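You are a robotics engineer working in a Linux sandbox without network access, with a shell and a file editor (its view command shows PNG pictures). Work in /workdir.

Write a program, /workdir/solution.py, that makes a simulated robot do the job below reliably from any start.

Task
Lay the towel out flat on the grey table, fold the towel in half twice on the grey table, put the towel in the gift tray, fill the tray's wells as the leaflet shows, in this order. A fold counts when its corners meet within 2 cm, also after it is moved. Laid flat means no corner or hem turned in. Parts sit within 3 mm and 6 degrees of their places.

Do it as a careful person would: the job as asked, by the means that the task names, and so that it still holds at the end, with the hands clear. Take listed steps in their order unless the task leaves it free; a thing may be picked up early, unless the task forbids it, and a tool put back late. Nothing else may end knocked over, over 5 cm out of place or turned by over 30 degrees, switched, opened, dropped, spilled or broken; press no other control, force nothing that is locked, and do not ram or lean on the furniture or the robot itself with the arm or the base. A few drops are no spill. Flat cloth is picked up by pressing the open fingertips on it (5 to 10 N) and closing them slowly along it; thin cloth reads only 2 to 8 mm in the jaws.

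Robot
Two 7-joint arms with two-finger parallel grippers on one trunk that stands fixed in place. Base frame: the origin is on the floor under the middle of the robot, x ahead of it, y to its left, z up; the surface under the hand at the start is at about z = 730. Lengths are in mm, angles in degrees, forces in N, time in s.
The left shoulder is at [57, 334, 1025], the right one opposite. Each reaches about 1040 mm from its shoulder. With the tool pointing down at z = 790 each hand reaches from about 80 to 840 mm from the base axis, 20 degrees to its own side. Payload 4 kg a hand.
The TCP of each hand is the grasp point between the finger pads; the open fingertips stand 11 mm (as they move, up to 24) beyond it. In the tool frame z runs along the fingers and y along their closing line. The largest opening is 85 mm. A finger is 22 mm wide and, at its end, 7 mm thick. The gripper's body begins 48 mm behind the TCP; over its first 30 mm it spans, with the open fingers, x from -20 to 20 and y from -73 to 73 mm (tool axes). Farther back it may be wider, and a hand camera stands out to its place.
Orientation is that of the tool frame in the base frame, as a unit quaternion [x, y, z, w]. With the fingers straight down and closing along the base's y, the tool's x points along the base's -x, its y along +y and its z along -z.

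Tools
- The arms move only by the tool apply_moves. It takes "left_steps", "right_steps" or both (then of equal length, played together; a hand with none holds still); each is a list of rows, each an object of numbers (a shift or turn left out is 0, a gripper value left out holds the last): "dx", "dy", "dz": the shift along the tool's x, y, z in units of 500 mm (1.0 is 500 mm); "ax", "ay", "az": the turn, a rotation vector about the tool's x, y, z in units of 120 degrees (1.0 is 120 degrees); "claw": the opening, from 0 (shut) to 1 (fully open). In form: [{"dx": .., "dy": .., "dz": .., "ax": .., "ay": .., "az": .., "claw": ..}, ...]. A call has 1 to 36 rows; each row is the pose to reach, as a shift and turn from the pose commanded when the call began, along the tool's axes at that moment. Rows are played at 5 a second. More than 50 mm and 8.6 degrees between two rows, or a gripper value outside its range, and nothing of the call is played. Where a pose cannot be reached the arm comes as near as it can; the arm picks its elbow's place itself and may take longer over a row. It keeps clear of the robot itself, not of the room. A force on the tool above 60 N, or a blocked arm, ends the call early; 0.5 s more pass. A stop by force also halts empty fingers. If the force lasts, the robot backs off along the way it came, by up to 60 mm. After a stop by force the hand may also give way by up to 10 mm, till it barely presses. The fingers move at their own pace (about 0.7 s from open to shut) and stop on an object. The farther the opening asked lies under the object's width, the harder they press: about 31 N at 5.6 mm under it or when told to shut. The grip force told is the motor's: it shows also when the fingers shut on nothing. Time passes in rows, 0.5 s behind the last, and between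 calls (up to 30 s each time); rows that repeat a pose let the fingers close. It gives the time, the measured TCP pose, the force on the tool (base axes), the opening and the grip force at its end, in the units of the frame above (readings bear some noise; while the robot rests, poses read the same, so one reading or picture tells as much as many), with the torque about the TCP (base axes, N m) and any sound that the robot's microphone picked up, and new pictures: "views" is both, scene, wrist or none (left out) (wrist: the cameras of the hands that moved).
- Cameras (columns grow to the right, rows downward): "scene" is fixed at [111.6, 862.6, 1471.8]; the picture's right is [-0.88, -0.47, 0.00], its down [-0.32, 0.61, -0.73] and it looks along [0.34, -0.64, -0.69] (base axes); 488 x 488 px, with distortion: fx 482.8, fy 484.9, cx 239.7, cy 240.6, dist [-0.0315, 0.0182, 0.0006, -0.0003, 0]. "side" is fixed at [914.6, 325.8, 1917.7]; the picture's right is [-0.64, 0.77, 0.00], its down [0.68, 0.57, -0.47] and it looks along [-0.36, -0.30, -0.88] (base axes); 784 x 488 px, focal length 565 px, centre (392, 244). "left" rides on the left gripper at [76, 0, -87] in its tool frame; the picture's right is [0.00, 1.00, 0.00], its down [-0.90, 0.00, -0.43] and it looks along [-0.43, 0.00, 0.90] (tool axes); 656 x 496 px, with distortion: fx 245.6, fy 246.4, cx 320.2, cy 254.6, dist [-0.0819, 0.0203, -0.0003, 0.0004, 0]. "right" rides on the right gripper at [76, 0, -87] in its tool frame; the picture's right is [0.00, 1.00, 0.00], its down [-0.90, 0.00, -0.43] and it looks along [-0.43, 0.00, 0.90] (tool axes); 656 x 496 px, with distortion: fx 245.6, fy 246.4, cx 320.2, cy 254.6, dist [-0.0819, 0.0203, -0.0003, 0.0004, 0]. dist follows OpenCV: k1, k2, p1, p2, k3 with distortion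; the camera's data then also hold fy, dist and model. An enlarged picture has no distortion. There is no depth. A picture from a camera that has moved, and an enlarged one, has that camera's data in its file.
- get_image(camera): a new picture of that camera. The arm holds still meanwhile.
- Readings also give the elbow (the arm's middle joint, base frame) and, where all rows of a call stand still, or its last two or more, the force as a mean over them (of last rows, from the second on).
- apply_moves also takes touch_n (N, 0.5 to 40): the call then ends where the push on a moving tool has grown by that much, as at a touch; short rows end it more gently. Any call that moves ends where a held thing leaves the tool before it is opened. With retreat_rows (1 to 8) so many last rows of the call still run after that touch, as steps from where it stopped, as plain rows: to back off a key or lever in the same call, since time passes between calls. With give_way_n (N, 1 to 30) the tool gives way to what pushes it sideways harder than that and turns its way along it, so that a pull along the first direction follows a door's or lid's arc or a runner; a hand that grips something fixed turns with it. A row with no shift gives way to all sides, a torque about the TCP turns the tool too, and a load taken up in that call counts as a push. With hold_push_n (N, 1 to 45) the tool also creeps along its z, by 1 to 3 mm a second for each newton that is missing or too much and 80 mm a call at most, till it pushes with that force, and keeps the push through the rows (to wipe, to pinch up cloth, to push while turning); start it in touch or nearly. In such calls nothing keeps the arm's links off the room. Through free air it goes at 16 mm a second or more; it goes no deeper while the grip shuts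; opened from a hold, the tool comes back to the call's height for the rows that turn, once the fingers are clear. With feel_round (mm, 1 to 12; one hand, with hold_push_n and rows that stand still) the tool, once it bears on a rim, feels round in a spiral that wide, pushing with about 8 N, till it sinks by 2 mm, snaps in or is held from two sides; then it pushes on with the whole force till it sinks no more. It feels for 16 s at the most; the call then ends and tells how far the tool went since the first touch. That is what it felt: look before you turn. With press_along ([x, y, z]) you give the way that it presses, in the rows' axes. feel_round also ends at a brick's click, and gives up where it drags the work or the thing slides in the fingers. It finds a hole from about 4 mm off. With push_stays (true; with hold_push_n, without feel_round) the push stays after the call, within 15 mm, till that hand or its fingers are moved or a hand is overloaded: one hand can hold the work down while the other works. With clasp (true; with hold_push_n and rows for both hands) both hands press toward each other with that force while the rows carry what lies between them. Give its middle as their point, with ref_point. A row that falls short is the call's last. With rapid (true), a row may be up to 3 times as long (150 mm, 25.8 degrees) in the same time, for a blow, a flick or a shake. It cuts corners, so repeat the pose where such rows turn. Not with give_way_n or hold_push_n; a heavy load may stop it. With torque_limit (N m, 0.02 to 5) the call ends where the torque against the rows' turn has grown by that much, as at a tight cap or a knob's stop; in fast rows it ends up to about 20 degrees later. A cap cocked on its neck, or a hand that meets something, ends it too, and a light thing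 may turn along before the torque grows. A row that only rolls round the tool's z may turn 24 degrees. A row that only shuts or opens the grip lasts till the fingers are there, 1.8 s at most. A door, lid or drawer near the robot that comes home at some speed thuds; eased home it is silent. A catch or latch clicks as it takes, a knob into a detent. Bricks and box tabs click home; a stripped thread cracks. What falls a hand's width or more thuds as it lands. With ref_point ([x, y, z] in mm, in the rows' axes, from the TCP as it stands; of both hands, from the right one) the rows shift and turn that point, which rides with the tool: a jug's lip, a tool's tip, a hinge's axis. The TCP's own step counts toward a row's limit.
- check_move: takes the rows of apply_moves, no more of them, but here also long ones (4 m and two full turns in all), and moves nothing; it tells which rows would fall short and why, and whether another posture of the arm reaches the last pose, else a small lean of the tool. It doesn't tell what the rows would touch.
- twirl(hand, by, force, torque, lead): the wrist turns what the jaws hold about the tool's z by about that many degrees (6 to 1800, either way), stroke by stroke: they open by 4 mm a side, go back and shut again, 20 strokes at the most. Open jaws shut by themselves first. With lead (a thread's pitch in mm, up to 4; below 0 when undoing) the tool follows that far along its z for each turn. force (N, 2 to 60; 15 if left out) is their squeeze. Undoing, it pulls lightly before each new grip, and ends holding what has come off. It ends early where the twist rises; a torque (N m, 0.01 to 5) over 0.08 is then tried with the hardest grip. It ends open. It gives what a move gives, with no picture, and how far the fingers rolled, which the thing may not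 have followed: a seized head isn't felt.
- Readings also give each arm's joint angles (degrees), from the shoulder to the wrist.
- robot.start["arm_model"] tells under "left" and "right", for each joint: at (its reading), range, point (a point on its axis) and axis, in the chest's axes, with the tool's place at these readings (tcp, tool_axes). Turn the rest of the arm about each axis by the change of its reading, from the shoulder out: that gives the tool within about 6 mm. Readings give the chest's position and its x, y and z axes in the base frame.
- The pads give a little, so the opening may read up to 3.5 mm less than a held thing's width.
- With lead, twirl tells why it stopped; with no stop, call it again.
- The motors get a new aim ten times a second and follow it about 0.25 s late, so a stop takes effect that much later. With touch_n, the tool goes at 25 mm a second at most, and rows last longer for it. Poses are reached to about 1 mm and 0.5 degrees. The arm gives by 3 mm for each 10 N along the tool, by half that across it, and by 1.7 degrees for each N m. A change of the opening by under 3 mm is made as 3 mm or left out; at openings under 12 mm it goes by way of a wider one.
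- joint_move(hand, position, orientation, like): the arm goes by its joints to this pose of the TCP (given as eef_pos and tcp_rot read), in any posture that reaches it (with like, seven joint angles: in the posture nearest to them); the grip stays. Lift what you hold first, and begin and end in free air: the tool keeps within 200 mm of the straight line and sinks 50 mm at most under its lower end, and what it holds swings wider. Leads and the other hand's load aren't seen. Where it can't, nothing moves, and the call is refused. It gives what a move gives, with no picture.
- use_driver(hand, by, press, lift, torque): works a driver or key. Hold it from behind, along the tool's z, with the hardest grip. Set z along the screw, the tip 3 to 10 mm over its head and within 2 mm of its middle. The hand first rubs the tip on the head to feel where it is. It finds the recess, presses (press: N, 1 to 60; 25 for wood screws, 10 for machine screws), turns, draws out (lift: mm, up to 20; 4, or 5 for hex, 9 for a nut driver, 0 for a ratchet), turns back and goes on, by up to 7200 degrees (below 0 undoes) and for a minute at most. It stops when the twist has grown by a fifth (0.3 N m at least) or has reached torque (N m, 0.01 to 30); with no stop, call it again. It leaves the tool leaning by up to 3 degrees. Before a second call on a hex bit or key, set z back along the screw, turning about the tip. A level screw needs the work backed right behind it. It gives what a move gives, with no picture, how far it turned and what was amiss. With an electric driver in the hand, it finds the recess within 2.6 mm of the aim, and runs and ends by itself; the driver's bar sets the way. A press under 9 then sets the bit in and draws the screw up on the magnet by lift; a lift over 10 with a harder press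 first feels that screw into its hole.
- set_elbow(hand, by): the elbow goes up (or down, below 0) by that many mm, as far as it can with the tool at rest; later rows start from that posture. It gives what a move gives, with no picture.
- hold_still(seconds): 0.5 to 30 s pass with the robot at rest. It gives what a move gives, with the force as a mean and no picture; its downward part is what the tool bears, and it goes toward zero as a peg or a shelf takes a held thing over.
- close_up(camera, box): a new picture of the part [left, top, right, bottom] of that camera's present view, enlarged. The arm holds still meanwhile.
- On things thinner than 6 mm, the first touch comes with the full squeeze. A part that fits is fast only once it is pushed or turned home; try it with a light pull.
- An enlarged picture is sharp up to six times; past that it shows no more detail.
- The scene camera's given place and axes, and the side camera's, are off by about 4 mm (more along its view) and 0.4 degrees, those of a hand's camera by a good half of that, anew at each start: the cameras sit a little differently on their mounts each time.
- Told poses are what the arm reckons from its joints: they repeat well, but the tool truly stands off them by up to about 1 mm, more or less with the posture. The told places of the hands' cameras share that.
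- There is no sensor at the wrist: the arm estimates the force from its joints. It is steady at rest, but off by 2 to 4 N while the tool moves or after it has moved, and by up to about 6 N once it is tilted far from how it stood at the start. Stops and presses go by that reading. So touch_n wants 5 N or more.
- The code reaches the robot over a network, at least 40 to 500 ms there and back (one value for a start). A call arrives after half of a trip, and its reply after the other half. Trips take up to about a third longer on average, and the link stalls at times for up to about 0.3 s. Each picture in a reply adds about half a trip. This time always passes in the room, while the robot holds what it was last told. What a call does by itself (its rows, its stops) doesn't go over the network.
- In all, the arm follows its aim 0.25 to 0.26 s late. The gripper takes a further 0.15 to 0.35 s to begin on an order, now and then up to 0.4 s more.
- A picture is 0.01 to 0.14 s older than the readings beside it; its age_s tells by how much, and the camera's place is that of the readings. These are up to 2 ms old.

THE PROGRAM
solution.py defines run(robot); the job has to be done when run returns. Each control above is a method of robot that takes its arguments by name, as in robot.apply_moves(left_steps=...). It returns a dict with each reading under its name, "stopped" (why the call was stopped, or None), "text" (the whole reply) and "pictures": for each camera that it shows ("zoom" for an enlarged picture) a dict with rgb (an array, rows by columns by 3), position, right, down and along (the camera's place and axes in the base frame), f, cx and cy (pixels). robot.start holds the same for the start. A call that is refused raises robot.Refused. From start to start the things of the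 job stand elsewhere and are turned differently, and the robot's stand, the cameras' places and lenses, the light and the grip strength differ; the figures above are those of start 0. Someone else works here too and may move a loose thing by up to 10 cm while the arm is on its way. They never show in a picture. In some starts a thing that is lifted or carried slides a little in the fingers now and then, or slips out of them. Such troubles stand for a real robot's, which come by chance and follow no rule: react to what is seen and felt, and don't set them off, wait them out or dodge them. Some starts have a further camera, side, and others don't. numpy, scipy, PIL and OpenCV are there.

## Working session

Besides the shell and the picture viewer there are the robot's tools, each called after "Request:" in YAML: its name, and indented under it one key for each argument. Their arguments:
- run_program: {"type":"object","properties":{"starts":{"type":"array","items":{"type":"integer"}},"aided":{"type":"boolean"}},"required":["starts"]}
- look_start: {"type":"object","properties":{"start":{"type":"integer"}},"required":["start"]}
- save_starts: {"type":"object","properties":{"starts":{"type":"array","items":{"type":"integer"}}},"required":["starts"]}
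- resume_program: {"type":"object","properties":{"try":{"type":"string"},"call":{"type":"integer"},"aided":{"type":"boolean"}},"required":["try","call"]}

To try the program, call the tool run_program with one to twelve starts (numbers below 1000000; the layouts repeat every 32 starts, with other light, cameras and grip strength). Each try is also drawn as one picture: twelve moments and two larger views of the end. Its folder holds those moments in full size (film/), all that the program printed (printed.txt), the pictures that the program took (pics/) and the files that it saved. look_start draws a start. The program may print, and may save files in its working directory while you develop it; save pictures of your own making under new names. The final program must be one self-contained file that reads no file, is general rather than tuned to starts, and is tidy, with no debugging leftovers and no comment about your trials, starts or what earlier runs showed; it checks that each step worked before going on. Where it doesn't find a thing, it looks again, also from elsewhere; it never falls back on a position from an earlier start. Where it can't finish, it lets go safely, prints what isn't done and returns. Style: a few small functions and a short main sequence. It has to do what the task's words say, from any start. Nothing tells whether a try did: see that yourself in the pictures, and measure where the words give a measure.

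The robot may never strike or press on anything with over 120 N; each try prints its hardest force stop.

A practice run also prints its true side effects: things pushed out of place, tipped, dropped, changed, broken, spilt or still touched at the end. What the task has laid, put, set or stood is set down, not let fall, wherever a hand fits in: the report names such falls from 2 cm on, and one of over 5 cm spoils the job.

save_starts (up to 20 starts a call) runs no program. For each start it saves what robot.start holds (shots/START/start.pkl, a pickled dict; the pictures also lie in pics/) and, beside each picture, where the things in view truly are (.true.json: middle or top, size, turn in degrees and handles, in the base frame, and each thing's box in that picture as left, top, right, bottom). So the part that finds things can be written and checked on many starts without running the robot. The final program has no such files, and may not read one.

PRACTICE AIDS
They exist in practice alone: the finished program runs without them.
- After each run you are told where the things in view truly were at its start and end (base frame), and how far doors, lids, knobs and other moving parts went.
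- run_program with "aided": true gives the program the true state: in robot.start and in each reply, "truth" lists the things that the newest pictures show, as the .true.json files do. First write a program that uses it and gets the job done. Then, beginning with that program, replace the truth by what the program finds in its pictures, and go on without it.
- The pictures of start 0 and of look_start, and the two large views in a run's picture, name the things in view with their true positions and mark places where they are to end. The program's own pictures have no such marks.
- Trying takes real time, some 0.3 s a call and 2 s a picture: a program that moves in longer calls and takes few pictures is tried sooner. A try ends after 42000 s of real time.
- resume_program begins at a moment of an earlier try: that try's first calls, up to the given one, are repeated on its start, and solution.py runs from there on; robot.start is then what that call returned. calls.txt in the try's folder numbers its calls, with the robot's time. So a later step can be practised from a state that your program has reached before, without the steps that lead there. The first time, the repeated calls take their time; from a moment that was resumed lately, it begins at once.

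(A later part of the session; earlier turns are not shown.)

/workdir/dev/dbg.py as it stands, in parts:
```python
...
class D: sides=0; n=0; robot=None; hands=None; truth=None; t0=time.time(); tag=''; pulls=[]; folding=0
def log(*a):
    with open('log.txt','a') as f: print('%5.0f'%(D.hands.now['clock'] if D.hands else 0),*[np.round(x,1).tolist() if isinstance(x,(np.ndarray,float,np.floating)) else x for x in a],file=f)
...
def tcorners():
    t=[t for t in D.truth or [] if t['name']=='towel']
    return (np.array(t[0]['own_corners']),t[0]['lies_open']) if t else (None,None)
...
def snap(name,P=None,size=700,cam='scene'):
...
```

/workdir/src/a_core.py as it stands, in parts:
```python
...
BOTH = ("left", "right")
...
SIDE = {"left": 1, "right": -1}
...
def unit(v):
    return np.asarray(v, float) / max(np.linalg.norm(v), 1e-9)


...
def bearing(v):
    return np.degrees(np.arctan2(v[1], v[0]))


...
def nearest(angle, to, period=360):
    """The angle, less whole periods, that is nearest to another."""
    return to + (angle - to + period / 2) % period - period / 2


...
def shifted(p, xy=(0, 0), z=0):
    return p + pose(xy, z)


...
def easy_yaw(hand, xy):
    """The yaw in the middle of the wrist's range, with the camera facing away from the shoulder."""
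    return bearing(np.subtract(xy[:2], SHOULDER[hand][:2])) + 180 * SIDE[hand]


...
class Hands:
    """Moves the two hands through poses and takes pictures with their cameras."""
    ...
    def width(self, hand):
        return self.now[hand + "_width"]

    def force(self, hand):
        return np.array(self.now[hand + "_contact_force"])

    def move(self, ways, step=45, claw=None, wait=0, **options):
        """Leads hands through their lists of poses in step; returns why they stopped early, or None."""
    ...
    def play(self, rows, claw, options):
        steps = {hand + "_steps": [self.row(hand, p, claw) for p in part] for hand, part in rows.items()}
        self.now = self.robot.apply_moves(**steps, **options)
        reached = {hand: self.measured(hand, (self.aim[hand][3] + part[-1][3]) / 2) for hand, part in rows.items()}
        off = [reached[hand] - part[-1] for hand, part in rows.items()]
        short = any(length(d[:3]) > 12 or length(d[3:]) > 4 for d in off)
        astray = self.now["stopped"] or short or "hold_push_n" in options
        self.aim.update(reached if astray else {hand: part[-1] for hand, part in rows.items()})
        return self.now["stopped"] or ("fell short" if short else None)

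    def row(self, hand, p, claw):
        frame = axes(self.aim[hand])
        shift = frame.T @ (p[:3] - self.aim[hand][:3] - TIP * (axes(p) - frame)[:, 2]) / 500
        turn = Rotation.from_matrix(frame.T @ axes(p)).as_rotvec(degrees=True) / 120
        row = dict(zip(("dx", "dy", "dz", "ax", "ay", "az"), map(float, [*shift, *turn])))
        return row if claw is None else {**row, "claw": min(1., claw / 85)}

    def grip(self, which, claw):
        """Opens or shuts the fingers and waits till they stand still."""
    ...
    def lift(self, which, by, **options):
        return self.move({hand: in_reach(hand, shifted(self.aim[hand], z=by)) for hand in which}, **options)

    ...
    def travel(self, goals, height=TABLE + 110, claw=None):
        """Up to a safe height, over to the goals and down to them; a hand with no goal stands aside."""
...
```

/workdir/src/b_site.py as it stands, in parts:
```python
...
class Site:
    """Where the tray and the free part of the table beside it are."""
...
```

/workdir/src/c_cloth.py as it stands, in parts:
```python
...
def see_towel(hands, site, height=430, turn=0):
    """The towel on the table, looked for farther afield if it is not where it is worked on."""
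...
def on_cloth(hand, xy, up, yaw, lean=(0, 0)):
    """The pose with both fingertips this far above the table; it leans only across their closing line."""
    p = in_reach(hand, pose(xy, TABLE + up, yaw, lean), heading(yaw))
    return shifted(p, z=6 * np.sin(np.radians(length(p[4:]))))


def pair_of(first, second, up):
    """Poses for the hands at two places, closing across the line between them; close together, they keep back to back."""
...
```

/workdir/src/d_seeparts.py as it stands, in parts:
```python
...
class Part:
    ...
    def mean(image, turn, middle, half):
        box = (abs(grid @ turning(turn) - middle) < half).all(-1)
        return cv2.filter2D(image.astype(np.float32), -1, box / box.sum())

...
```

```bash
cd /workdir; cat src/f_main.py dev/dbg.py dev/x9.py dev/build.sh dev/sh.sh dev/lg.sh
```

```text
# ---------------------------------------------------------------- the job

def pack_towel(hands, site):
    """Lays the towel flat, folds it twice and puts it in the tray, beginning anew where a step went wrong."""
    for _ in range(5):
        if lay_flat(hands, site) and fold_twice(hands, site):
            if to_tray(hands, site):
                return
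            out_of_tray(hands, site)
        shake_out(hands, site, see_towel(hands, site))
    raise Failed("the towel would not lie flat, fold evenly and stay so in the tray")


def hands_clear(hands):
    """Lowers what a hand still holds till it touches, lets go and lifts both hands."""
    for hand in BOTH:
        if hands.now[hand + "_gripper_force"] > 5 and hands.width(hand) > 1:
            hands.move({hand: shifted(hands.aim[hand], z=TABLE + 10 - hands.aim[hand][2])}, step=5, touch_n=5)
            let_go(hands, [hand], hands.width(hand) + 25)
        hands.lift([hand], max(1, TABLE + 200 - hands.aim[hand][2]))


def run(robot):
    hands = Hands(robot)
    steps = {"making room": clear_room, "folding and packing the towel": pack_towel, "filling the wells": fill_wells}
    try:
        site = Site(hands)
        for name in list(steps):
            steps[name](hands, site)
            del steps[name]
        print("Done: the folded towel is in the gift tray and the six wells are filled.")
    except (Failed, robot.Refused) as trouble:
        print(f"Not done: {', '.join(steps)} ({trouble}).")
    hands_clear(hands)
# ---- debug wrapper (never part of the final program)
import pickle, time, functools
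class D: sides=0; n=0; robot=None; hands=None; truth=None; t0=time.time(); tag=''; pulls=[]; folding=0
def log(*a):
    with open('log.txt','a') as f: print('%5.0f'%(D.hands.now['clock'] if D.hands else 0),*[np.round(x,1).tolist() if isinstance(x,(np.ndarray,float,np.floating)) else x for x in a],file=f)
def true(name,cam='scene'):
    r=D.robot.get_image(camera=cam); return [t for t in r.get('truth') or [] if name in t['name']]
def tcorners():
    t=[t for t in D.truth or [] if t['name']=='towel']
    return (np.array(t[0]['own_corners']),t[0]['lies_open']) if t else (None,None)
def ttowel(tag=''):
    c,o=tcorners()
    if c is not None and tag=='hang': log('  hang z',(c[:,2]-730).astype(int).tolist())
    return c
def snap(name,P=None,size=700,cam='scene'):
    if P is None: r=D.robot.get_image(camera=cam); p=r['pictures'][cam]
    else:
        if not hasattr(D,cam): setattr(D,cam,D.robot.get_image(camera=cam)['pictures'][cam])
        c=getattr(D,cam); px=project(c,np.array(P,float)); H,W=c['rgb'].shape[:2]
        s=min(size*c['f']/((np.array(P)-c['position'])@c['along'])/2,W/2-1); sy=s*H/W
        x=np.clip(px[0],s,W-s-1);y=np.clip(px[1],sy,H-sy-1)
        r=D.robot.close_up(camera=cam,box=[int(v) for v in(x-s,y-sy,x+s,y+sy)]); p=r['pictures']['zoom']
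    D.truth=r.get('truth'); D.n+=1; cv2.imwrite('s%02d_%s.jpg'%(D.n,name),p['rgb'][...,::-1]); ttowel(name)
class Spy:
    def __init__(s,r): s.r=r; s.start=r.start; s.Refused=r.Refused; s.calls=0
    def __getattr__(s,k):
        f=getattr(s.r,k)
        def g(**a):
            r=f(**a); s.calls+=1
            if r.get('truth') and r.get('pictures'): D.truth=r['truth']
            if r.get('stopped') and 'as much as was asked' not in r['stopped']: log('  STOP',r['stopped'].split(';')[0][11:],'at',np.array(r['left_eef_pos']),np.array(r['right_eef_pos']))
            return r
        return g
def keep(kind,**k):
    D.n+=1; name='s%02d_%s'%(D.n,kind); pickle.dump(dict(k,truth=D.truth),open(name+'.pkl','wb')); return name
def wrap(name,after):
    f=globals().get(name)
    def g(*a,**k):
        r=f(*a,**k); after(r,*a,**k); return r
    globals()[name]=g
_hi=Hands.__init__
def _hinit(s,r): _hi(s,r); D.hands=s
Hands.__init__=_hinit
_pl=Hands.play
def _play(s,rows,*a):
    r=_pl(s,rows,*a)
    if r=='fell short': log('  SHORT',*[x for h in rows for x in(h[0],rows[h][-1].round().astype(int).tolist(),'at',s.aim[h][:4].round().astype(int).tolist())],s.now['text'][s.now['text'].find('short')-60:][:200].replace('\n',' '))
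    return r
Hands.play=_play
def gaps():
    c,o=tcorners()
    return '' if c is None else 'open %.2f '%o+' '.join('%d%d:%d,%d'%(i,j,*(c[i]-c[j])[:2]) for i in range(4) for j in range(i+1,4) if length(c[i]-c[j])<100 and D.folding)
_ti=Towel.__init__
def _tinit(s,cam,*a,**k):
    name=keep('towel',cam=cam,args=a); _ti(s,cam,*a,**k); s.name=name
    if D.tag or s.mask is None: return
    im=s.plan.rgb[...,::-1].copy(); cv2.polylines(im,[outline(s.mask)],True,(0,0,255))
    c=ttowel()
    for i,q in enumerate(c if c is not None else []): cv2.circle(im,tuple(int(v) for v in q[:2]-s.plan.low),4,[(255,0,255),(0,255,255),(255,0,0),(0,255,0)][i],-1)
    s.im=im; cv2.imwrite(name+'.jpg',im.transpose(1,0,2)); q=s.corners()
    log(name,'#%d'%D.robot.calls,'share %.2f'%s.share,'sides',length(q-np.roll(q,-1,0)).round().astype(int).tolist(),'blunt %d'%max(length(s.ring-p).min() for p in q),gaps())
Towel.__init__=_tinit
_ec=exact_corners
def exact_corners(*a):
    D.tag='x'; r=_ec(*a); D.tag=''; return r
def _tips(r,t,*a):
    for q in r[0]: cv2.circle(t.im,tuple(int(v) for v in q-t.plan.low),10,(0,0,255),2)
    cv2.imwrite(t.name+'.jpg',t.im.transpose(1,0,2))
wrap('best_tips',_tips)
_fo=fold
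def fold(hands,site,ends,drop,way,goal,layers):
    c,_=tcorners(); D.folding=1
    if c is not None:
        c=c[:,:2]
        if layers==1: m=[(c[0]+c[3])/2,(c[1]+c[2])/2]
        else: m=[c.mean(0)]
        log('fold',layers,'off',[round(float((e-min(m,key=lambda q:length(q-e)))@across(unit(ends[1]-ends[0]))),1) for e in ends])
    return _fo(hands,site,ends,drop,way,goal,layers)
wrap('pinch',lambda r,h,spots,*a,**k:log('  pinch',*['%s(%d,%d) lean %d w %.1f F %d'%(n[0],*spots[n][:2],length(spots[n][4:]),h.width(n),h.force(n)[2]) for n in spots]))
wrap('stretch',lambda r,h,m:(log('  stretch',*D.pulls[:1],*D.pulls[1:][-5:],'w',h.width('left'),h.width('right')),open('pulls.txt','a').write(' '.join(D.pulls)+'\n'),D.pulls.clear()))
wrap('trail',lambda r,h,s,hand:log('  trail',hand))
wrap('draw_in',lambda r,*a:log('  draw_in'))
wrap('lay_down',lambda r,h,s,e:e and log('  to edge'))
def leaflet():
    r=D.robot.get_image(camera='scene'); t=[t for t in r.get('truth') or [] if 'leaf' in t['name'] and 'box' in t]
    if t:
        b=np.clip(t[0]['box'],0,487); cv2.imwrite('leaflet.jpg',D.robot.close_up(camera='scene',box=[int(b[0]),int((b[1]+b[3])/2-20),int(b[2]),int(b[3])])['pictures']['zoom']['rgb'][...,::-1])
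_pi=parts_in
def parts_in(cam,low,high,fallen):
    name=keep('parts',cam=cam,args=(low,high),fallen=list(fallen)); D.spool=0; r=_pi(cam,low,high,fallen); o=[]
    T=[t for t in D.truth or [] if any(k in t['name'] for k in('spool','cedar','soap'))]
    for p in r:
        t=min(T,key=lambda t:length(p.xy-t['centre'][:2]),default=None)
        o.append('%s%s(%d,%d)'%(p.name,'' if p.stands else '_LYING%d'%p.turn,*p.xy)+('' if t is None else '[%s %.0f]'%(t['name'][:2],length(p.xy-t['centre'][:2]))))
    ((o or D.spool) and log(name,' '.join(o),'m%.2f'%D.spool if D.spool else '')); return r
wrap('survey',lambda r,h,s,w,*a:log('survey',*['%s%s:%.1f'%(p.name,'' if p.stands else 'L',p.doubt) for p in r]))
wrap('grasp',lambda r,h,hand,g,w:r or log('  grasp failed',hand,g,h.width(hand)))
wrap('shake_out',lambda r,*a:(log('  shake_out'),setattr(D,'folding',0)))
wrap('lies_in_tray',lambda r,*a:log('  in tray',r,np.array(D.sides)))
_wv=well_in_view
def well_in_view(h,s,k):
    z=h.zoom; got=[]; h.zoom=lambda *a:(got.append(z(*a)),got[0])[1]
    r=_wv(h,s,k); del h.zoom; name=keep('well',cam=got[0],tray=s.tray.copy(),k=k); im=got[0]['rgb'][...,::-1].copy()
    for q in project(got[0],np.column_stack([r[0]+(well_rim(k)[0]-(WELLS[k][1],WELL_ROW))@turning(s.tray[2]).T,np.full(40,RIM)])): cv2.circle(im,tuple(int(v) for v in q),1,(255,0,0),-1)
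    cv2.imwrite(name+'.jpg',im); r[1]>.65 or log('  well',k,r[0],'c %.2f'%r[1]); return r
def _filled(r,h,s,k,*a):
    r or log('fill',k,r)
wrap('fill_well',_filled)
_mt=Site.measure_tray
def _mtr(s,*a): _mt(s,*a); log('tray',s.tray,'match %.2f contrast %.2f'%(D.match,D.contrast))
Site.measure_tray=_mtr
_un=Hands.untwist
def _unt(s):
    q={h:s.now[h+'_joint angles'] for h in BOTH}; _un(s)
    for h in BOTH:
        if q[h][1]<0 or abs(q[h][0])>110: log('  untwist',h,np.array(q[h]).astype(int).tolist(),np.array(s.now[h+'_joint angles']).astype(int).tolist())
Hands.untwist=_unt
def tpart(xy):
    t=[t for t in D.robot.get_image(camera='right').get('truth') or [] if any(k in t['name'] for k in('spool','cedar','soap'))]
    t=min(t,key=lambda t:length(xy-t['centre'][:2]),default=None); return t and (t['name'][:6],t['centre'],t['yaw'],t['tilt'])
_fi=fish_out
def fish_out(h,s,p):
    log('  fish',p.name,p.xy,'%d'%p.turn,np.array(p.size),'%.2f'%p.doubt,tpart(p.xy)); _fi(h,s,p)
wrap('stand_up',lambda r,h,p:log('  stand_up',p.name,tpart(p.xy) or [(t['name'][:6],t['tilt']) for t in true(p.name)]))
_si=Site.__init__
def _sinit(s,h): _si(s,h); log('site',s.tray,'%.2f'%D.match,s.near,s.far,s.right,s.left)
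Site.__init__=_sinit
wrap('hands_clear',lambda r,h:leaflet())
wrap('out_of_tray',lambda r,*a:log('  out_of_tray'))
wrap('insert',lambda r,h,s,k,seat:log('  insert',k,r,h.measured('right',-180)[:3]-seat[:3]))
_run=run
def run(robot):
    D.robot=Spy(robot)
    try: _run(D.robot)
    except Exception as e:
        import traceback; log("CRASH",repr(e),[(f.name,f.lineno) for f in traceback.extract_tb(e.__traceback__)][-4:])
    finally: log('END real %.0f'%(time.time()-D.t0))
def site_of(x,y):
    s=Site.__new__(Site); s.tray=np.array([x,y,0.]); s.right,s.far=y+143,x+153; s.near=x-190; s.left=y+845; s.middle=np.array([(s.near+s.far)/2,s.right+245]); return s
def shot(h,tag,size=200,hand='left'):
    snap(tag,h.aim[hand][:3]*(1,1,0)+(0,0,max(740,h.aim[hand][2]-20)),size); c,_=tcorners()
    if c is not None: log('   ',tag,(c-(0,0,730)).round().astype(int).tolist(),'w',h.width('left'),h.width('right'))
def along_pair(a,b,up):
    d=unit(a-b); return {hand:on_cloth(hand,xy,up,nearest(bearing(d)+90,easy_yaw(hand,xy),180)) for hand,xy in(('left',a),('right',b))}
def run(robot):
    hands=Hands(robot); site=site_of(425,-25)
    c=exact_corners(hands,site); log(c)
    u=unit(c[2]-c[1]); v=unit(c[1]-c[0]); A,B=27,5
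    src=np.array([c[2]-A*u-B*v,c[1]+A*u-B*v]); dst=np.array([c[3]-A*u+B*v,c[0]+A*u+B*v])
    pinch(hands,along_pair(*src,-1.5)); shot(hands,'pinch')
    gap=np.array([u,-u])*15
    def go(t,up,**k):
        p=along_pair(*(src+(dst-src)*t+gap*min(1,up/40)),up); hands.move(p,step=20,**k)
    go(.05,45); go(.25,105); go(.5,125); shot(hands,'top',300); go(.75,105); go(.95,45); shot(hands,'near'); go(1,6); shot(hands,'down')
    go(1,2); hands.move({h:hands.aim[h] for h in BOTH},claw=50,wait=3); shot(hands,'open'); hands.lift(BOTH,70,step=20); shot(hands,'up')
    D.folding=1; see_towel(hands,site)
#!/bin/bash
# build.sh main.py [nodebug]
cd /workdir; cat src/a_core.py src/b_site.py src/c_cloth.py src/d_seeparts.py src/e_parts.py $1 > solution.py
[ -z "$2" ] && cat dev/dbg.py >> solution.py
python3 -c "import ast;ast.parse(open('solution.py').read())"
#!/bin/bash
# sh.sh RUN cols scale : log + montage of all jpgs
cd /workdir; dev/lg.sh $1 | cut -c1-150; cd dev; python3 mont.py m.png $2 $3 $(ls ../runs/$1_start*/s*.jpg | grep -v -E "${4:-xxx}")
#!/bin/bash
# lg.sh RUN [starts] : short log
for d in $(ls -d /workdir/runs/$1_start* | sort -t t -k3 -n); do s=${d##*start}; [ -n "$2" ] && [[ ",$2," != *",$s,"* ]] && continue; echo "== $s"; grep -v -E "${3:-_parts|^ *[0-9]+ pick}" $d/log.txt | sed -E 's/^ +//; s/  +/ /g; s/, /,/g; s/_towel #[0-9]+//; s/ lean 0//g; s/ F -?[0-9]+//g; s/share //; s/sides //' | cut -c1-230 | awk '{k=$2} k==p&&k=="SHORT"{next} {p=k; print}'; done
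```

```bash
cd /workdir; cat dev/x8.py; ls runs/036_start11 runs/037_start11; cat runs/036_start11/log.txt runs/037_start11/log.txt | cut -c1-170; cat dev/mont.py; cd dev; python3 mont.py m.png 4 0.8 $(ls ../runs/036_start11/s*.jpg ../runs/037_start11/s*.jpg)
```

```text
def site_of(x,y):
    s=Site.__new__(Site); s.tray=np.array([x,y,0.]); s.right,s.far=y+143,x+153; s.near=x-190; s.left=y+845; s.middle=np.array([(s.near+s.far)/2,s.right+245]); return s
def shot(h,tag,size=420):
    m=(h.aim['left']+h.aim['right'])[:3]/2
    snap(tag,[m[0],m[1],max(745,m[2]-70)],size); c,_=tcorners()
    if c is not None: log('   ',tag,(c-(m[0],m[1],730)).round().astype(int).tolist(),'w',h.width('left'),h.width('right'))
_lead=lead
def lead(h,path,step=25):
    for i,p in enumerate(path):
        r=_lead(h,[p],step); shot(h,'lead%d'%i)
        if r: return r
_pin=pinch
def pinch(h,*a,**k):
    r=_pin(h,*a,**k); shot(h,'pinch'); return r
_lg=let_go
def let_go(h,*a,**k):
    _lg(h,*a,**k); shot(h,'letgo')
def run(robot):
    hands=Hands(robot); site=site_of(425,-25)
    log(fold_twice(hands,site))
runs/036_start11:
calls.txt
film
film.png
log.txt
pics
printed.txt
s01_towel.pkl
s02_towel.pkl
s03_pinch.jpg
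s04_lead0.jpg
s05_lead0.jpg
s06_lead1.jpg
s07_lead2.jpg
s08_lead3.jpg
s09_lead4.jpg
s10_letgo.jpg
s11_towel.jpg
s11_towel.pkl
solution.py

runs/037_start11:
calls.txt
film
film.png
log.txt
pics
printed.txt
s01_towel.pkl
s02_towel.pkl
s03_pinch.jpg
s04_top.jpg
s05_near.jpg
s06_down.jpg
s07_open.jpg
s08_up.jpg
s09_towel.jpg
s09_towel.pkl
solution.py
  310 fold 1 off [-3.7, -3.0]
  324     pinch [[-118, 212, 10], [-131, -202, 1], [119, -213, 1], [118, 201, 1]] w 2.1 2.7
  324   pinch l(417,567) lean 0 w 2.1 F 10 r(417,184) lean 0 w 2.7 F 3
  327     lead0 [[24, 203, 37], [-12, -209, 47], [8, -210, 58], [29, 199, 55]] w 2.1 2.7
  328     lead0 [[4, 204, 34], [-26, -208, 47], [-4, -211, 57], [12, 200, 51]] w 2.1 2.7
  330     lead1 [[20, 204, 6], [-6, -209, 17], [22, -210, 30], [26, 200, 23]] w 2.1 2.7
  333     lead2 [[122, 200, 6], [94, -211, 1], [99, -211, 1], [109, 200, 13]] w 2.1 2.3
  335     lead3 [[130, 205, 2], [107, -212, 1], [115, -209, 1], [114, 205, 3]] w 2.1 2.3
  337     lead4 [[132, 205, 3], [106, -211, 1], [118, -208, 1], [108, 207, 3]] w 2.1 2.3
  341     letgo [[135, 198, 4], [97, -215, 1], [110, -213, 1], [111, 200, 4]] w 30.0 30.4
  348 s11_towel #28 share 0.50 sides [134, 417, 153, 414] blunt 4 open 0.47 03:24,-2 12:-13,-2
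  348 False
  348 END real 131
  310 [[267.1000061035156, 171.1999969482422], [564.2999877929688, 165.39999389648438], [563.2000122070312, 580.2000122070312], [267.79998779296875, 587.4000244140625]]
  325   pinch l(558,553) lean 0 w 6.3 F 7 r(559,192) lean 2 w 1.3 F 2
  325     pinch [[271, 584, 11], [275, 171, 1], [558, 194, 1], [560, 558, 0]] w 6.3 1.3
  325   STOP row 3 (right hand): the held thing left the tool at [546.3, 564.6, 790.9] [547.8, 180.4, 793.0]
  331     top [[253, 591, 12], [327, 187, 1], [598, 299, 10], [418, 578, 112]] w 2.1 0.4
  335     near [[251, 591, 12], [348, 197, 1], [577, 377, 10], [290, 581, 31]] w 2.1 0.4
  337     down [[244, 590, 1], [349, 198, 1], [574, 382, 9], [276, 576, 4]] w 2.1 0.4
  342     open [[241, 574, 8], [349, 198, 1], [574, 382, 9], [254, 574, 19]] w 50.0 50.4
  344     up [[240, 578, 1], [349, 198, 1], [574, 382, 9], [254, 582, 5]] w 50.0 50.4
  347 s09_towel #27 share 0.63 sides [268, 152, 219, 315] blunt 94 open 0.61 03:-14,-4
  347 END real 116
import cv2,sys,numpy as np
def mont(files,cols,scale,out,labels=None):
    ims=[]
    for i,f in enumerate(files):
        im=cv2.imread(f) if isinstance(f,str) else f
        im=cv2.resize(im,None,fx=scale,fy=scale,interpolation=cv2.INTER_AREA if scale<1 else cv2.INTER_CUBIC)
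        cv2.putText(im,str(labels[i]) if labels else (f.split('/')[-1] if isinstance(f,str) else str(i)),(4,16),0,0.5,(0,0,255),1,cv2.LINE_AA)
        ims.append(im)
    h=max(i.shape[0] for i in ims);w=max(i.shape[1] for i in ims)
    rows=(len(ims)+cols-1)//cols
    M=np.zeros((rows*h,cols*w,3),np.uint8)
    for i,im in enumerate(ims):
        M[i//cols*h:i//cols*h+im.shape[0],i%cols*w:i%cols*w+im.shape[1]]=im
    cv2.imwrite(out,M)
if __name__=='__main__':
    mont(sys.argv[4:],int(sys.argv[2]),float(sys.argv[3]),sys.argv[1])
```

View /workdir/dev/m.png

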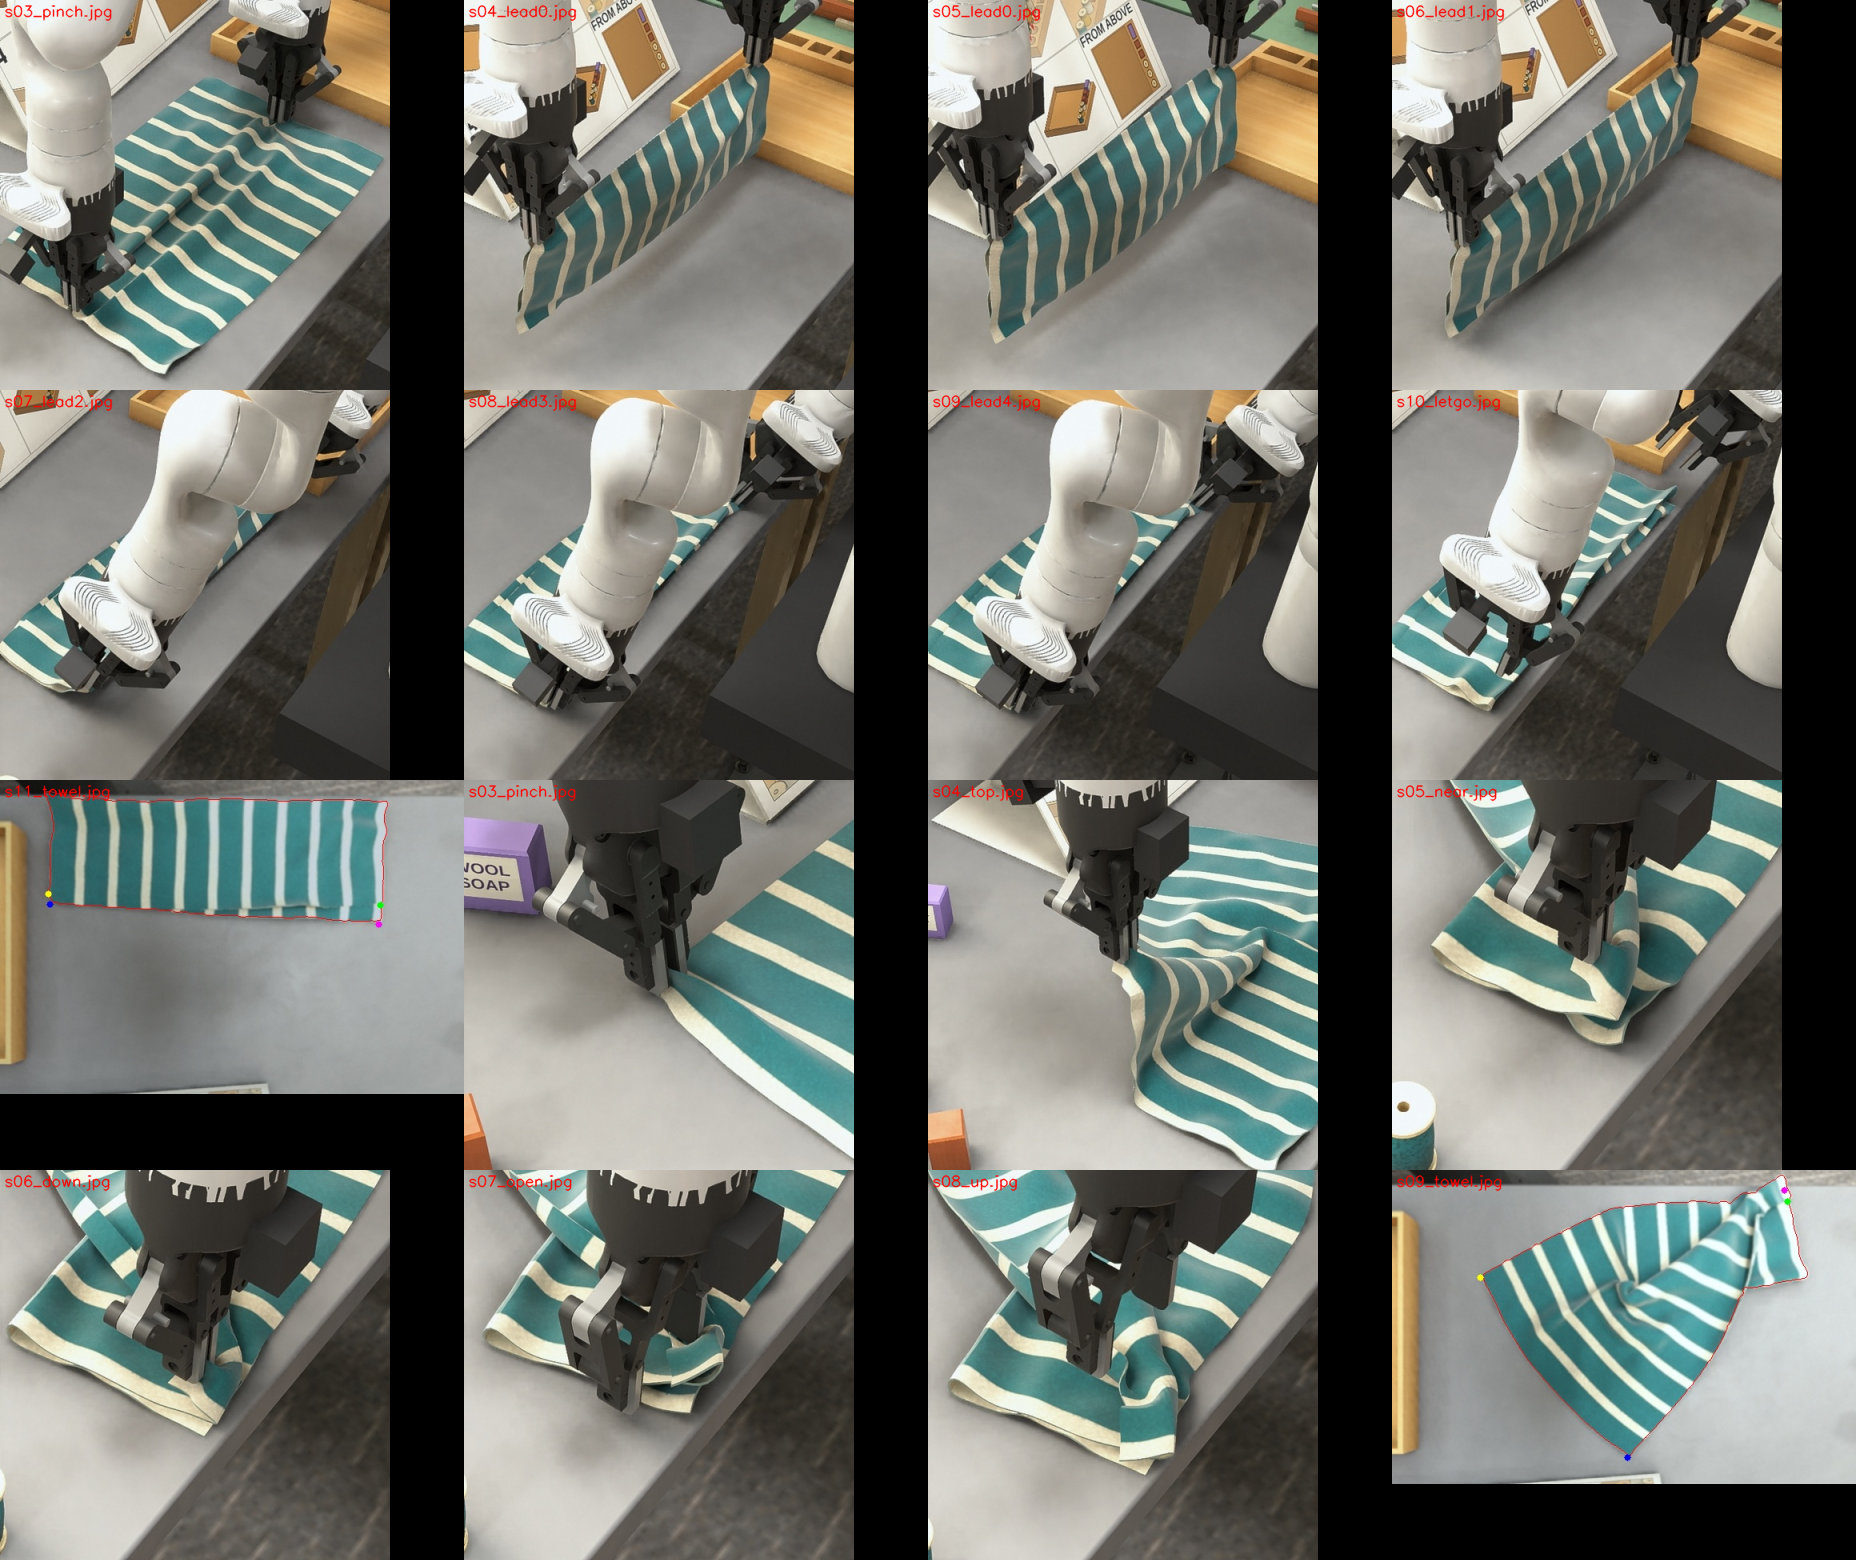

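```bash
cd /workdir; tail -3 runs/036_start11/calls.txt | cut -c1-150; cat > dev/xh.py <<'E'
def site_of(x,y):
    s=Site.__new__(Site); s.tray=np.array([x,y,0.]); s.right,s.far=y+143,x+153; s.near=x-190; s.left=y+845; s.middle=np.array([(s.near+s.far)/2,s.right+245]); return s
def shot(h,tag,size=200,hand='left',at=None):
    snap(tag,h.aim[hand][:3]*(1,1,0)+(0,0,max(740,h.aim[hand][2]-20)) if at is None else [*at,735],size); c,_=tcorners()
    if c is not None: log('   ',tag,*['%d,%d,%d'%tuple(q) for q in (c-(0,0,730)).round()],'w',h.width('left'),h.width('right'),'F %.0f %.0f'%(h.force('left')[2],h.force('right')[2]))
    return c
def along_pair(a,b,up,lean=(0,0)):
    d=unit(a-b); return {hand:on_cloth(hand,xy,up,nearest(bearing(d)+90,easy_yaw(hand,xy),180),lean) for hand,xy in(('left',a),('right',b))}
E
cat > dev/x10.py <<'E'
def run(robot):
    hands=Hands(robot); site=site_of(425,-25)
    c=shot(hands,'begin',300,at=(380,540))
    xy=c[3,:2]+(-35,-30)
    hands.travel({'left':on_cloth('left',xy,30,180)},claw=10)
    for up in (6,4.5,3,1.5,0):
        hands.move({'left':[on_cloth('left',xy,12,180),on_cloth('left',xy,up,180)]},step=10,wait=2); f=hands.force('left')[2]
        hands.move({'left':[on_cloth('left',xy+12*X,up,180),on_cloth('left',xy+12*X,20,180)]},step=6)
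        log('up',up,f); shot(hands,'slid',200)
E
cat dev/xh.py dev/x10.py > dev/cur.py; dev/build.sh dev/cur.py
```

```text
164 343.6 s apply_moves
165 348.0 s apply_moves
166 348.3 s close_up
```

Request:
resume_program:
  try: "036_start11"
  call: 166
  aided: true

```text
start 11: the program ran to its end; ended at 375 s after 18 calls; force stops 0; side effects: none; picture: runs/038_start11/film.png
truly, at the start (base frame, mm): towel middle [471.0, 316.0, 756.0], its own corners [[419.0, 425.0, 735.0], [435.0, 302.0, 731.0], [428.0, 191.0, 733.0], [506.0, 394.0, 736.0]], 20% lying open; grey table top [565.0, 305.0, 730.0], turned -90.0 degrees; gift tray top [425.0, 1.0, 735.0], turned -90.0 degrees; cedar block middle [458.0, 727.0, 752.0], turned -41.0 degrees; cedar block middle [310.0, 525.0, 752.0], turned -30.0 degrees; soap bar middle [491.0, 544.0, 752.0], turned -54.0 degrees; teal mending spool middle [300.0, 594.0, 753.0], turned 26.0 degrees; yellow mending spool middle [681.0, 698.0, 753.0], turned -70.0 degrees; cream mending spool middle [394.0, 652.0, 753.0], turned 168.0 degrees; gift tray middle [425.0, -25.0, 745.0], turned -90.0 degrees; gift tray leaflet middle [707.0, 217.0, 863.0], turned -86.0 degrees
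truly, at the end (base frame, mm): towel middle [319.0, 359.0, 734.0], its own corners [[417.0, 554.0, 733.0], [356.0, 148.0, 731.0], [369.0, 150.0, 731.0], [398.0, 558.0, 734.0]], 48% lying open; grey table top [565.0, 305.0, 730.0], turned -90.0 degrees; gift tray top [425.0, 1.0, 735.0], turned -90.0 degrees; cedar block middle [458.0, 727.0, 752.0], turned -41.0 degrees; cedar block middle [538.0, 706.0, 752.0], turned -30.0 degrees; soap bar middle [674.0, 555.0, 752.0], turned -60.0 degrees; teal mending spool middle [298.0, 706.0, 753.0], turned 35.0 degrees; yellow mending spool middle [681.0, 698.0, 753.0], turned -70.0 degrees; cream mending spool middle [373.0, 736.0, 753.0], turned 177.0 degrees; gift tray middle [425.0, -25.0, 745.0], turned -90.0 degrees; stretcher middle [480.0, -282.0, 747.0], turned 0.0 degrees; hand wheel middle [300.0, -310.0, 761.0], turned 90.0 degrees; loom beam middle [474.0, -340.0, 743.0], turned -90.0 degrees
```

```bash
cd /workdir; dev/sh.sh 038 3 0.7
```

```text
== 11
348 begin 395,561,4 357,148,1 370,150,1 371,563,4 w 85.3 85.3 0
357 up 6 0.8
357 slid 395,561,4 357,148,1 370,150,1 371,563,4 w 9.7 85.3 0
362 up 4.5 1.5
362 slid 395,561,4 357,148,1 370,150,1 371,563,4 w 9.7 85.3 1
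366 up 3 -1.3
366 slid 396,560,4 357,148,1 370,150,1 374,563,4 w 9.7 85.3 1
370 up 1.5 2.9
370 slid 407,556,3 357,148,1 370,150,1 388,560,4 w 9.7 85.3 0
375 up 0 4.3
375 slid 417,554,3 356,148,1 369,150,1 398,558,4 w 9.7 85.3 1
375 END real 887
```

View /workdir/dev/m.png

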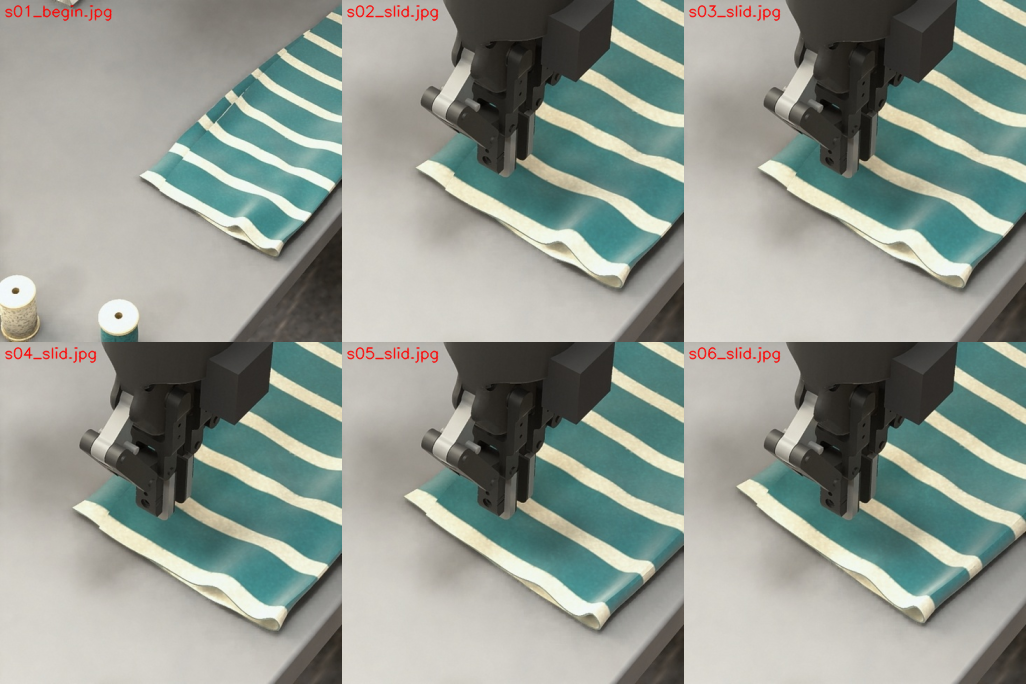

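```bash
cd /workdir; python3 - <<'E'
s=open('src/a_core.py').read()
s=s.replace('''        steps = {hand + "_steps": [self.row(hand, p, claw) for p in part] for hand, part in rows.items()}
''','''        steps = {hand + "_steps": [self.row(hand, p, opening) for p, opening in zip(part, np.broadcast_to(claw, len(part)))]
                 for hand, part in rows.items()}
''')
s=s.replace('''min(1., claw / 85)''','''min(1., float(claw) / 85)''')
open('src/a_core.py','w').write(s)
E
cat >> dev/xh.py <<'E'
def glide(h,a,b,c0,c1,n=10,wait=3):
    t=np.r_[np.arange(1,n+1)/n,np.ones(wait)]
    return h.play({k:[a[k]+(b[k]-a[k])*s for s in t] for k in a},c0+(c1-c0)*t,{})
def press(h,spots,opening):
    h.travel({hand: shifted(p, z=40) for hand, p in spots.items()}, claw=opening)
    h.move({hand: [shifted(p, z=up) for up in (20, 6, 1, 0)] for hand, p in spots.items()}, step=25, wait=1)
E
cat > dev/x11.py <<'E'
def run(robot):
    hands=Hands(robot); site=site_of(425,-25)
    c=shot(hands,'begin',500,at=(420,380))[:,:2]
    u=unit(c[3]-c[2]); v=unit(c[2]-c[1]); A,B,W=32,12,48
    inn=np.array([-u,u]); top=c[[3,2]]
    src=top+A*inn-B*v
    press(hands,along_pair(*src,-2),W)
    src2=src+inn*W/2
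    glide(hands,along_pair(*src,-2),along_pair(*src2,-2),W,0); hands.grip(BOTH,0); shot(hands,'pinch')
    def go(t,up,low):
        dst=low+(A+W/2)*inn+B*v
        hands.move(along_pair(*(src2+(dst-src2)*t),up),step=20)
    low=c[[0,1]]
    go(.1,35,low); go(.5,135,low); shot(hands,'top',300); go(.7,105,low); go(.85,55,low); low=shot(hands,'near')[[0,1],:2]; go(1,12,low); shot(hands,'down')
    a={h:hands.aim[h] for h in BOTH}; glide(hands,a,{h:shifted(a[h],SIDE[h]*15*Y) for h in BOTH},0,34,5); shot(hands,'open'); hands.lift(BOTH,70,step=20); shot(hands,'up')
    D.folding=1; see_towel(hands,site)
E
cat dev/xh.py dev/x11.py > dev/cur.py; dev/build.sh dev/cur.py; head -1 runs/037_start11/log.txt
```

```text
  310 [[267.1000061035156, 171.1999969482422], [564.2999877929688, 165.39999389648438], [563.2000122070312, 580.2000122070312], [267.79998779296875, 587.4000244140625]]
```

Request:
resume_program:
  try: "034_start11"
  call: 138
  aided: true

```text
start 11: the program ran to its end; ended at 334 s after 23 calls; force stops 0; side effects: none; picture: runs/039_start11/film.png
truly, at the start (base frame, mm): towel middle [471.0, 316.0, 756.0], its own corners [[419.0, 425.0, 735.0], [435.0, 302.0, 731.0], [428.0, 191.0, 733.0], [506.0, 394.0, 736.0]], 20% lying open; grey table top [565.0, 305.0, 730.0], turned -90.0 degrees; gift tray top [425.0, 1.0, 735.0], turned -90.0 degrees; cedar block middle [458.0, 727.0, 752.0], turned -41.0 degrees; cedar block middle [310.0, 525.0, 752.0], turned -30.0 degrees; soap bar middle [491.0, 544.0, 752.0], turned -54.0 degrees; teal mending spool middle [300.0, 594.0, 753.0], turned 26.0 degrees; yellow mending spool middle [681.0, 698.0, 753.0], turned -70.0 degrees; cream mending spool middle [394.0, 652.0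, 753.0], turned 168.0 degrees; gift tray middle [425.0, -25.0, 745.0], turned -90.0 degrees; gift tray leaflet middle [707.0, 217.0, 863.0], turned -86.0 degrees
truly, at the end (base frame, mm): towel middle [317.0, 381.0, 734.0], its own corners [[263.0, 590.0, 737.0], [271.0, 174.0, 731.0], [300.0, 189.0, 736.0], [304.0, 539.0, 737.0]], 42% lying open; grey table top [565.0, 305.0, 730.0], turned -90.0 degrees; gift tray top [425.0, 1.0, 735.0], turned -90.0 degrees; cedar block middle [458.0, 727.0, 752.0], turned -41.0 degrees; cedar block middle [538.0, 706.0, 752.0], turned -30.0 degrees; soap bar middle [674.0, 555.0, 752.0], turned -60.0 degrees; teal mending spool middle [298.0, 706.0, 753.0], turned 35.0 degrees; yellow mending spool middle [681.0, 698.0, 753.0], turned -70.0 degrees; cream mending spool middle [373.0, 736.0, 753.0], turned 177.0 degrees; gift tray middle [425.0, -25.0, 745.0], turned -90.0 degrees; stretcher middle [480.0, -282.0, 747.0], turned 0.0 degrees; hand wheel middle [300.0, -310.0, 761.0], turned 90.0 degrees; gift tray leaflet middle [707.0, 217.0, 863.0], turned -86.0 degrees; loom beam middle [474.0, -340.0, 743.0], turned -90.0 degrees
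```

```bash
cd /workdir; dev/sh.sh 039 5 0.7
```

```text
== 11
299 begin 269,584,11 268,172,1 560,168,1 560,578,1 w 85.3 85.3 1
312 pinch 275,587,9 274,172,1 559,198,1 561,537,1 w 9.7 2.1 5
318 top 273,586,12 274,172,1 432,216,112 427,526,120 w 9.7 2.1 -1
322 near 273,586,12 273,172,1 338,214,33 334,527,42 w 9.7 2.1 0
324 down 264,587,11 271,173,1 309,218,4 301,529,3 w 9.7 2.1 0
327 open 262,590,4 271,174,1 300,189,6 303,538,7 w 33.6 33.6 0
329 up 263,590,7 271,174,1 300,189,6 304,539,7 w 33.6 33.6 -0
333 s08 0.43 [138,418,118,416] blunt 10 open 0.42 03:-41,51 12:-29,-15
333 END real 829
```

View /workdir/dev/m.png

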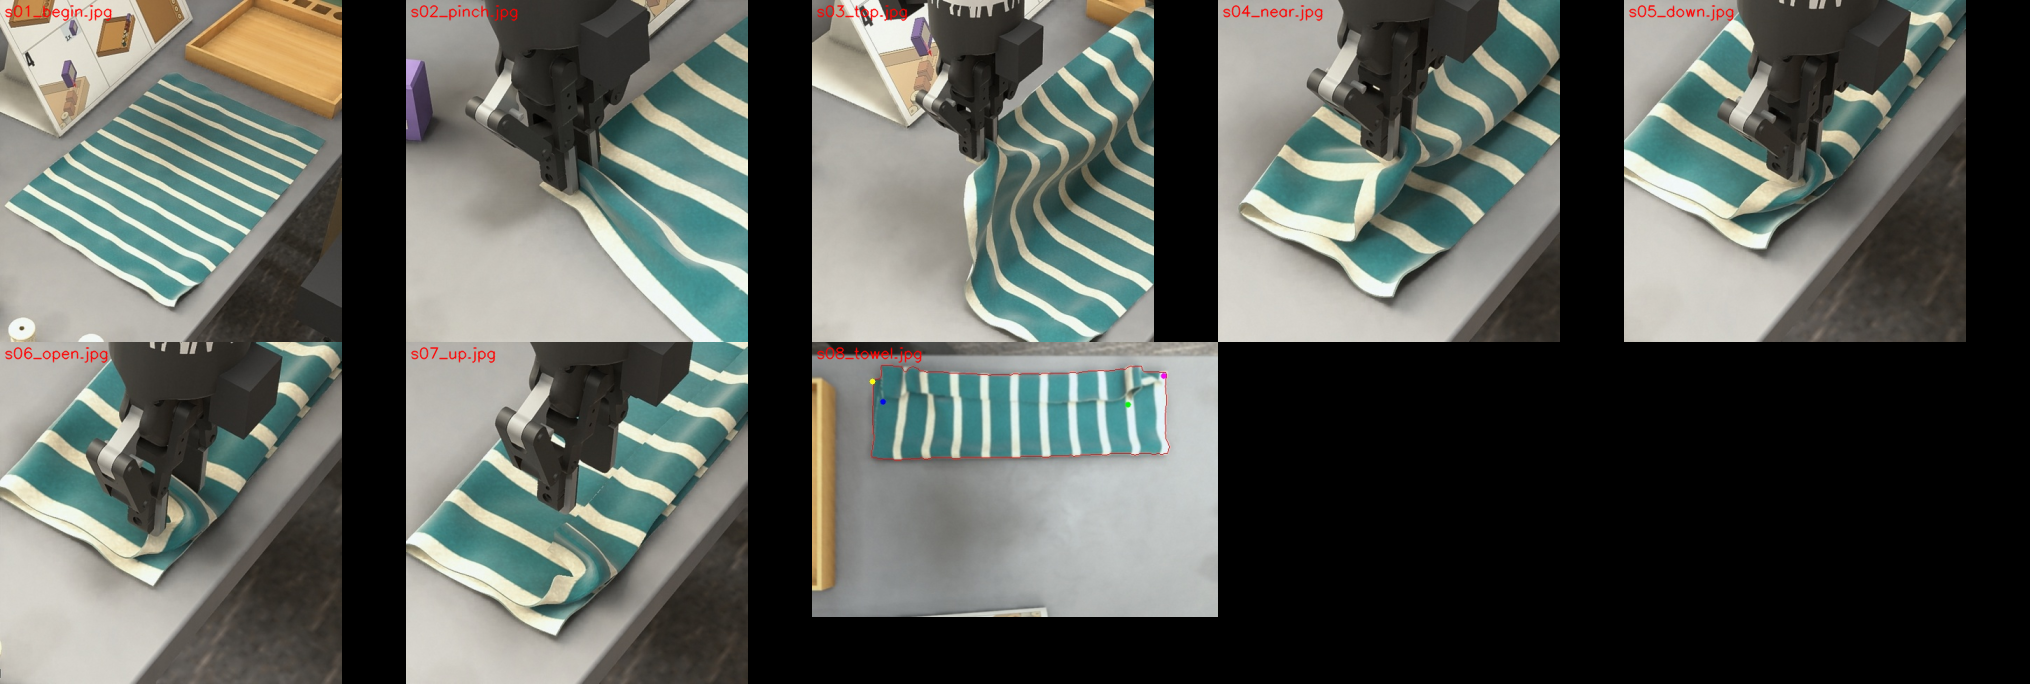

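```bash
cd /workdir; cat > dev/x12.py <<'E'
def run(robot):
    hands=Hands(robot); site=site_of(425,-25)
    c=shot(hands,'begin',500,at=(420,380))[:,:2]
    u=unit(c[3]-c[2]); v=unit(c[2]-c[1]); A,B,W=14,29,48
    inn=np.array([-u,u]); top=c[[3,2]]
    src=top+A*inn-B*v
    press(hands,pair_of(*src,-2),W)
    src2=src-v*W/2
    glide(hands,pair_of(*src,-2),pair_of(*src2,-2),W,0); hands.grip(BOTH,0); shot(hands,'pinch')
    def go(*path):
        P=[pair_of(*(np.array([[x,src2[0,1]+2],[x,src2[1,1]-2]])),up) for x,up in path]
        hands.move({h:[p[h] for p in P] for h in BOTH},step=25)
    go((480,60),(400,200),(420,275),(530,275)); shot(hands,'hang',500,at=(500,400))
    go((520,245),(440,180),(350,115),(320,115)); c=shot(hands,'laid',500,at=(420,400))[:,:2]
    low=c[[0,1]]; x=low[:,0].mean()-B-W/2
    go((x-85,85),(x-30,35)); c=shot(hands,'near')[:,:2]; low=c[[0,1]]
    dst=low+A*inn-(B+W/2)*X
    hands.move(pair_of(*dst,8),step=15); hands.move(pair_of(*dst,1),step=15); shot(hands,'down')
    glide(hands,pair_of(*dst,1),pair_of(*(dst+W/2*X),1),0,W); shot(hands,'open'); hands.lift(BOTH,70,step=20); shot(hands,'up')
    D.folding=1; see_towel(hands,site)
E
cat dev/xh.py dev/x12.py > dev/cur.py; dev/build.sh dev/cur.py
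```

```text
(no output)
```

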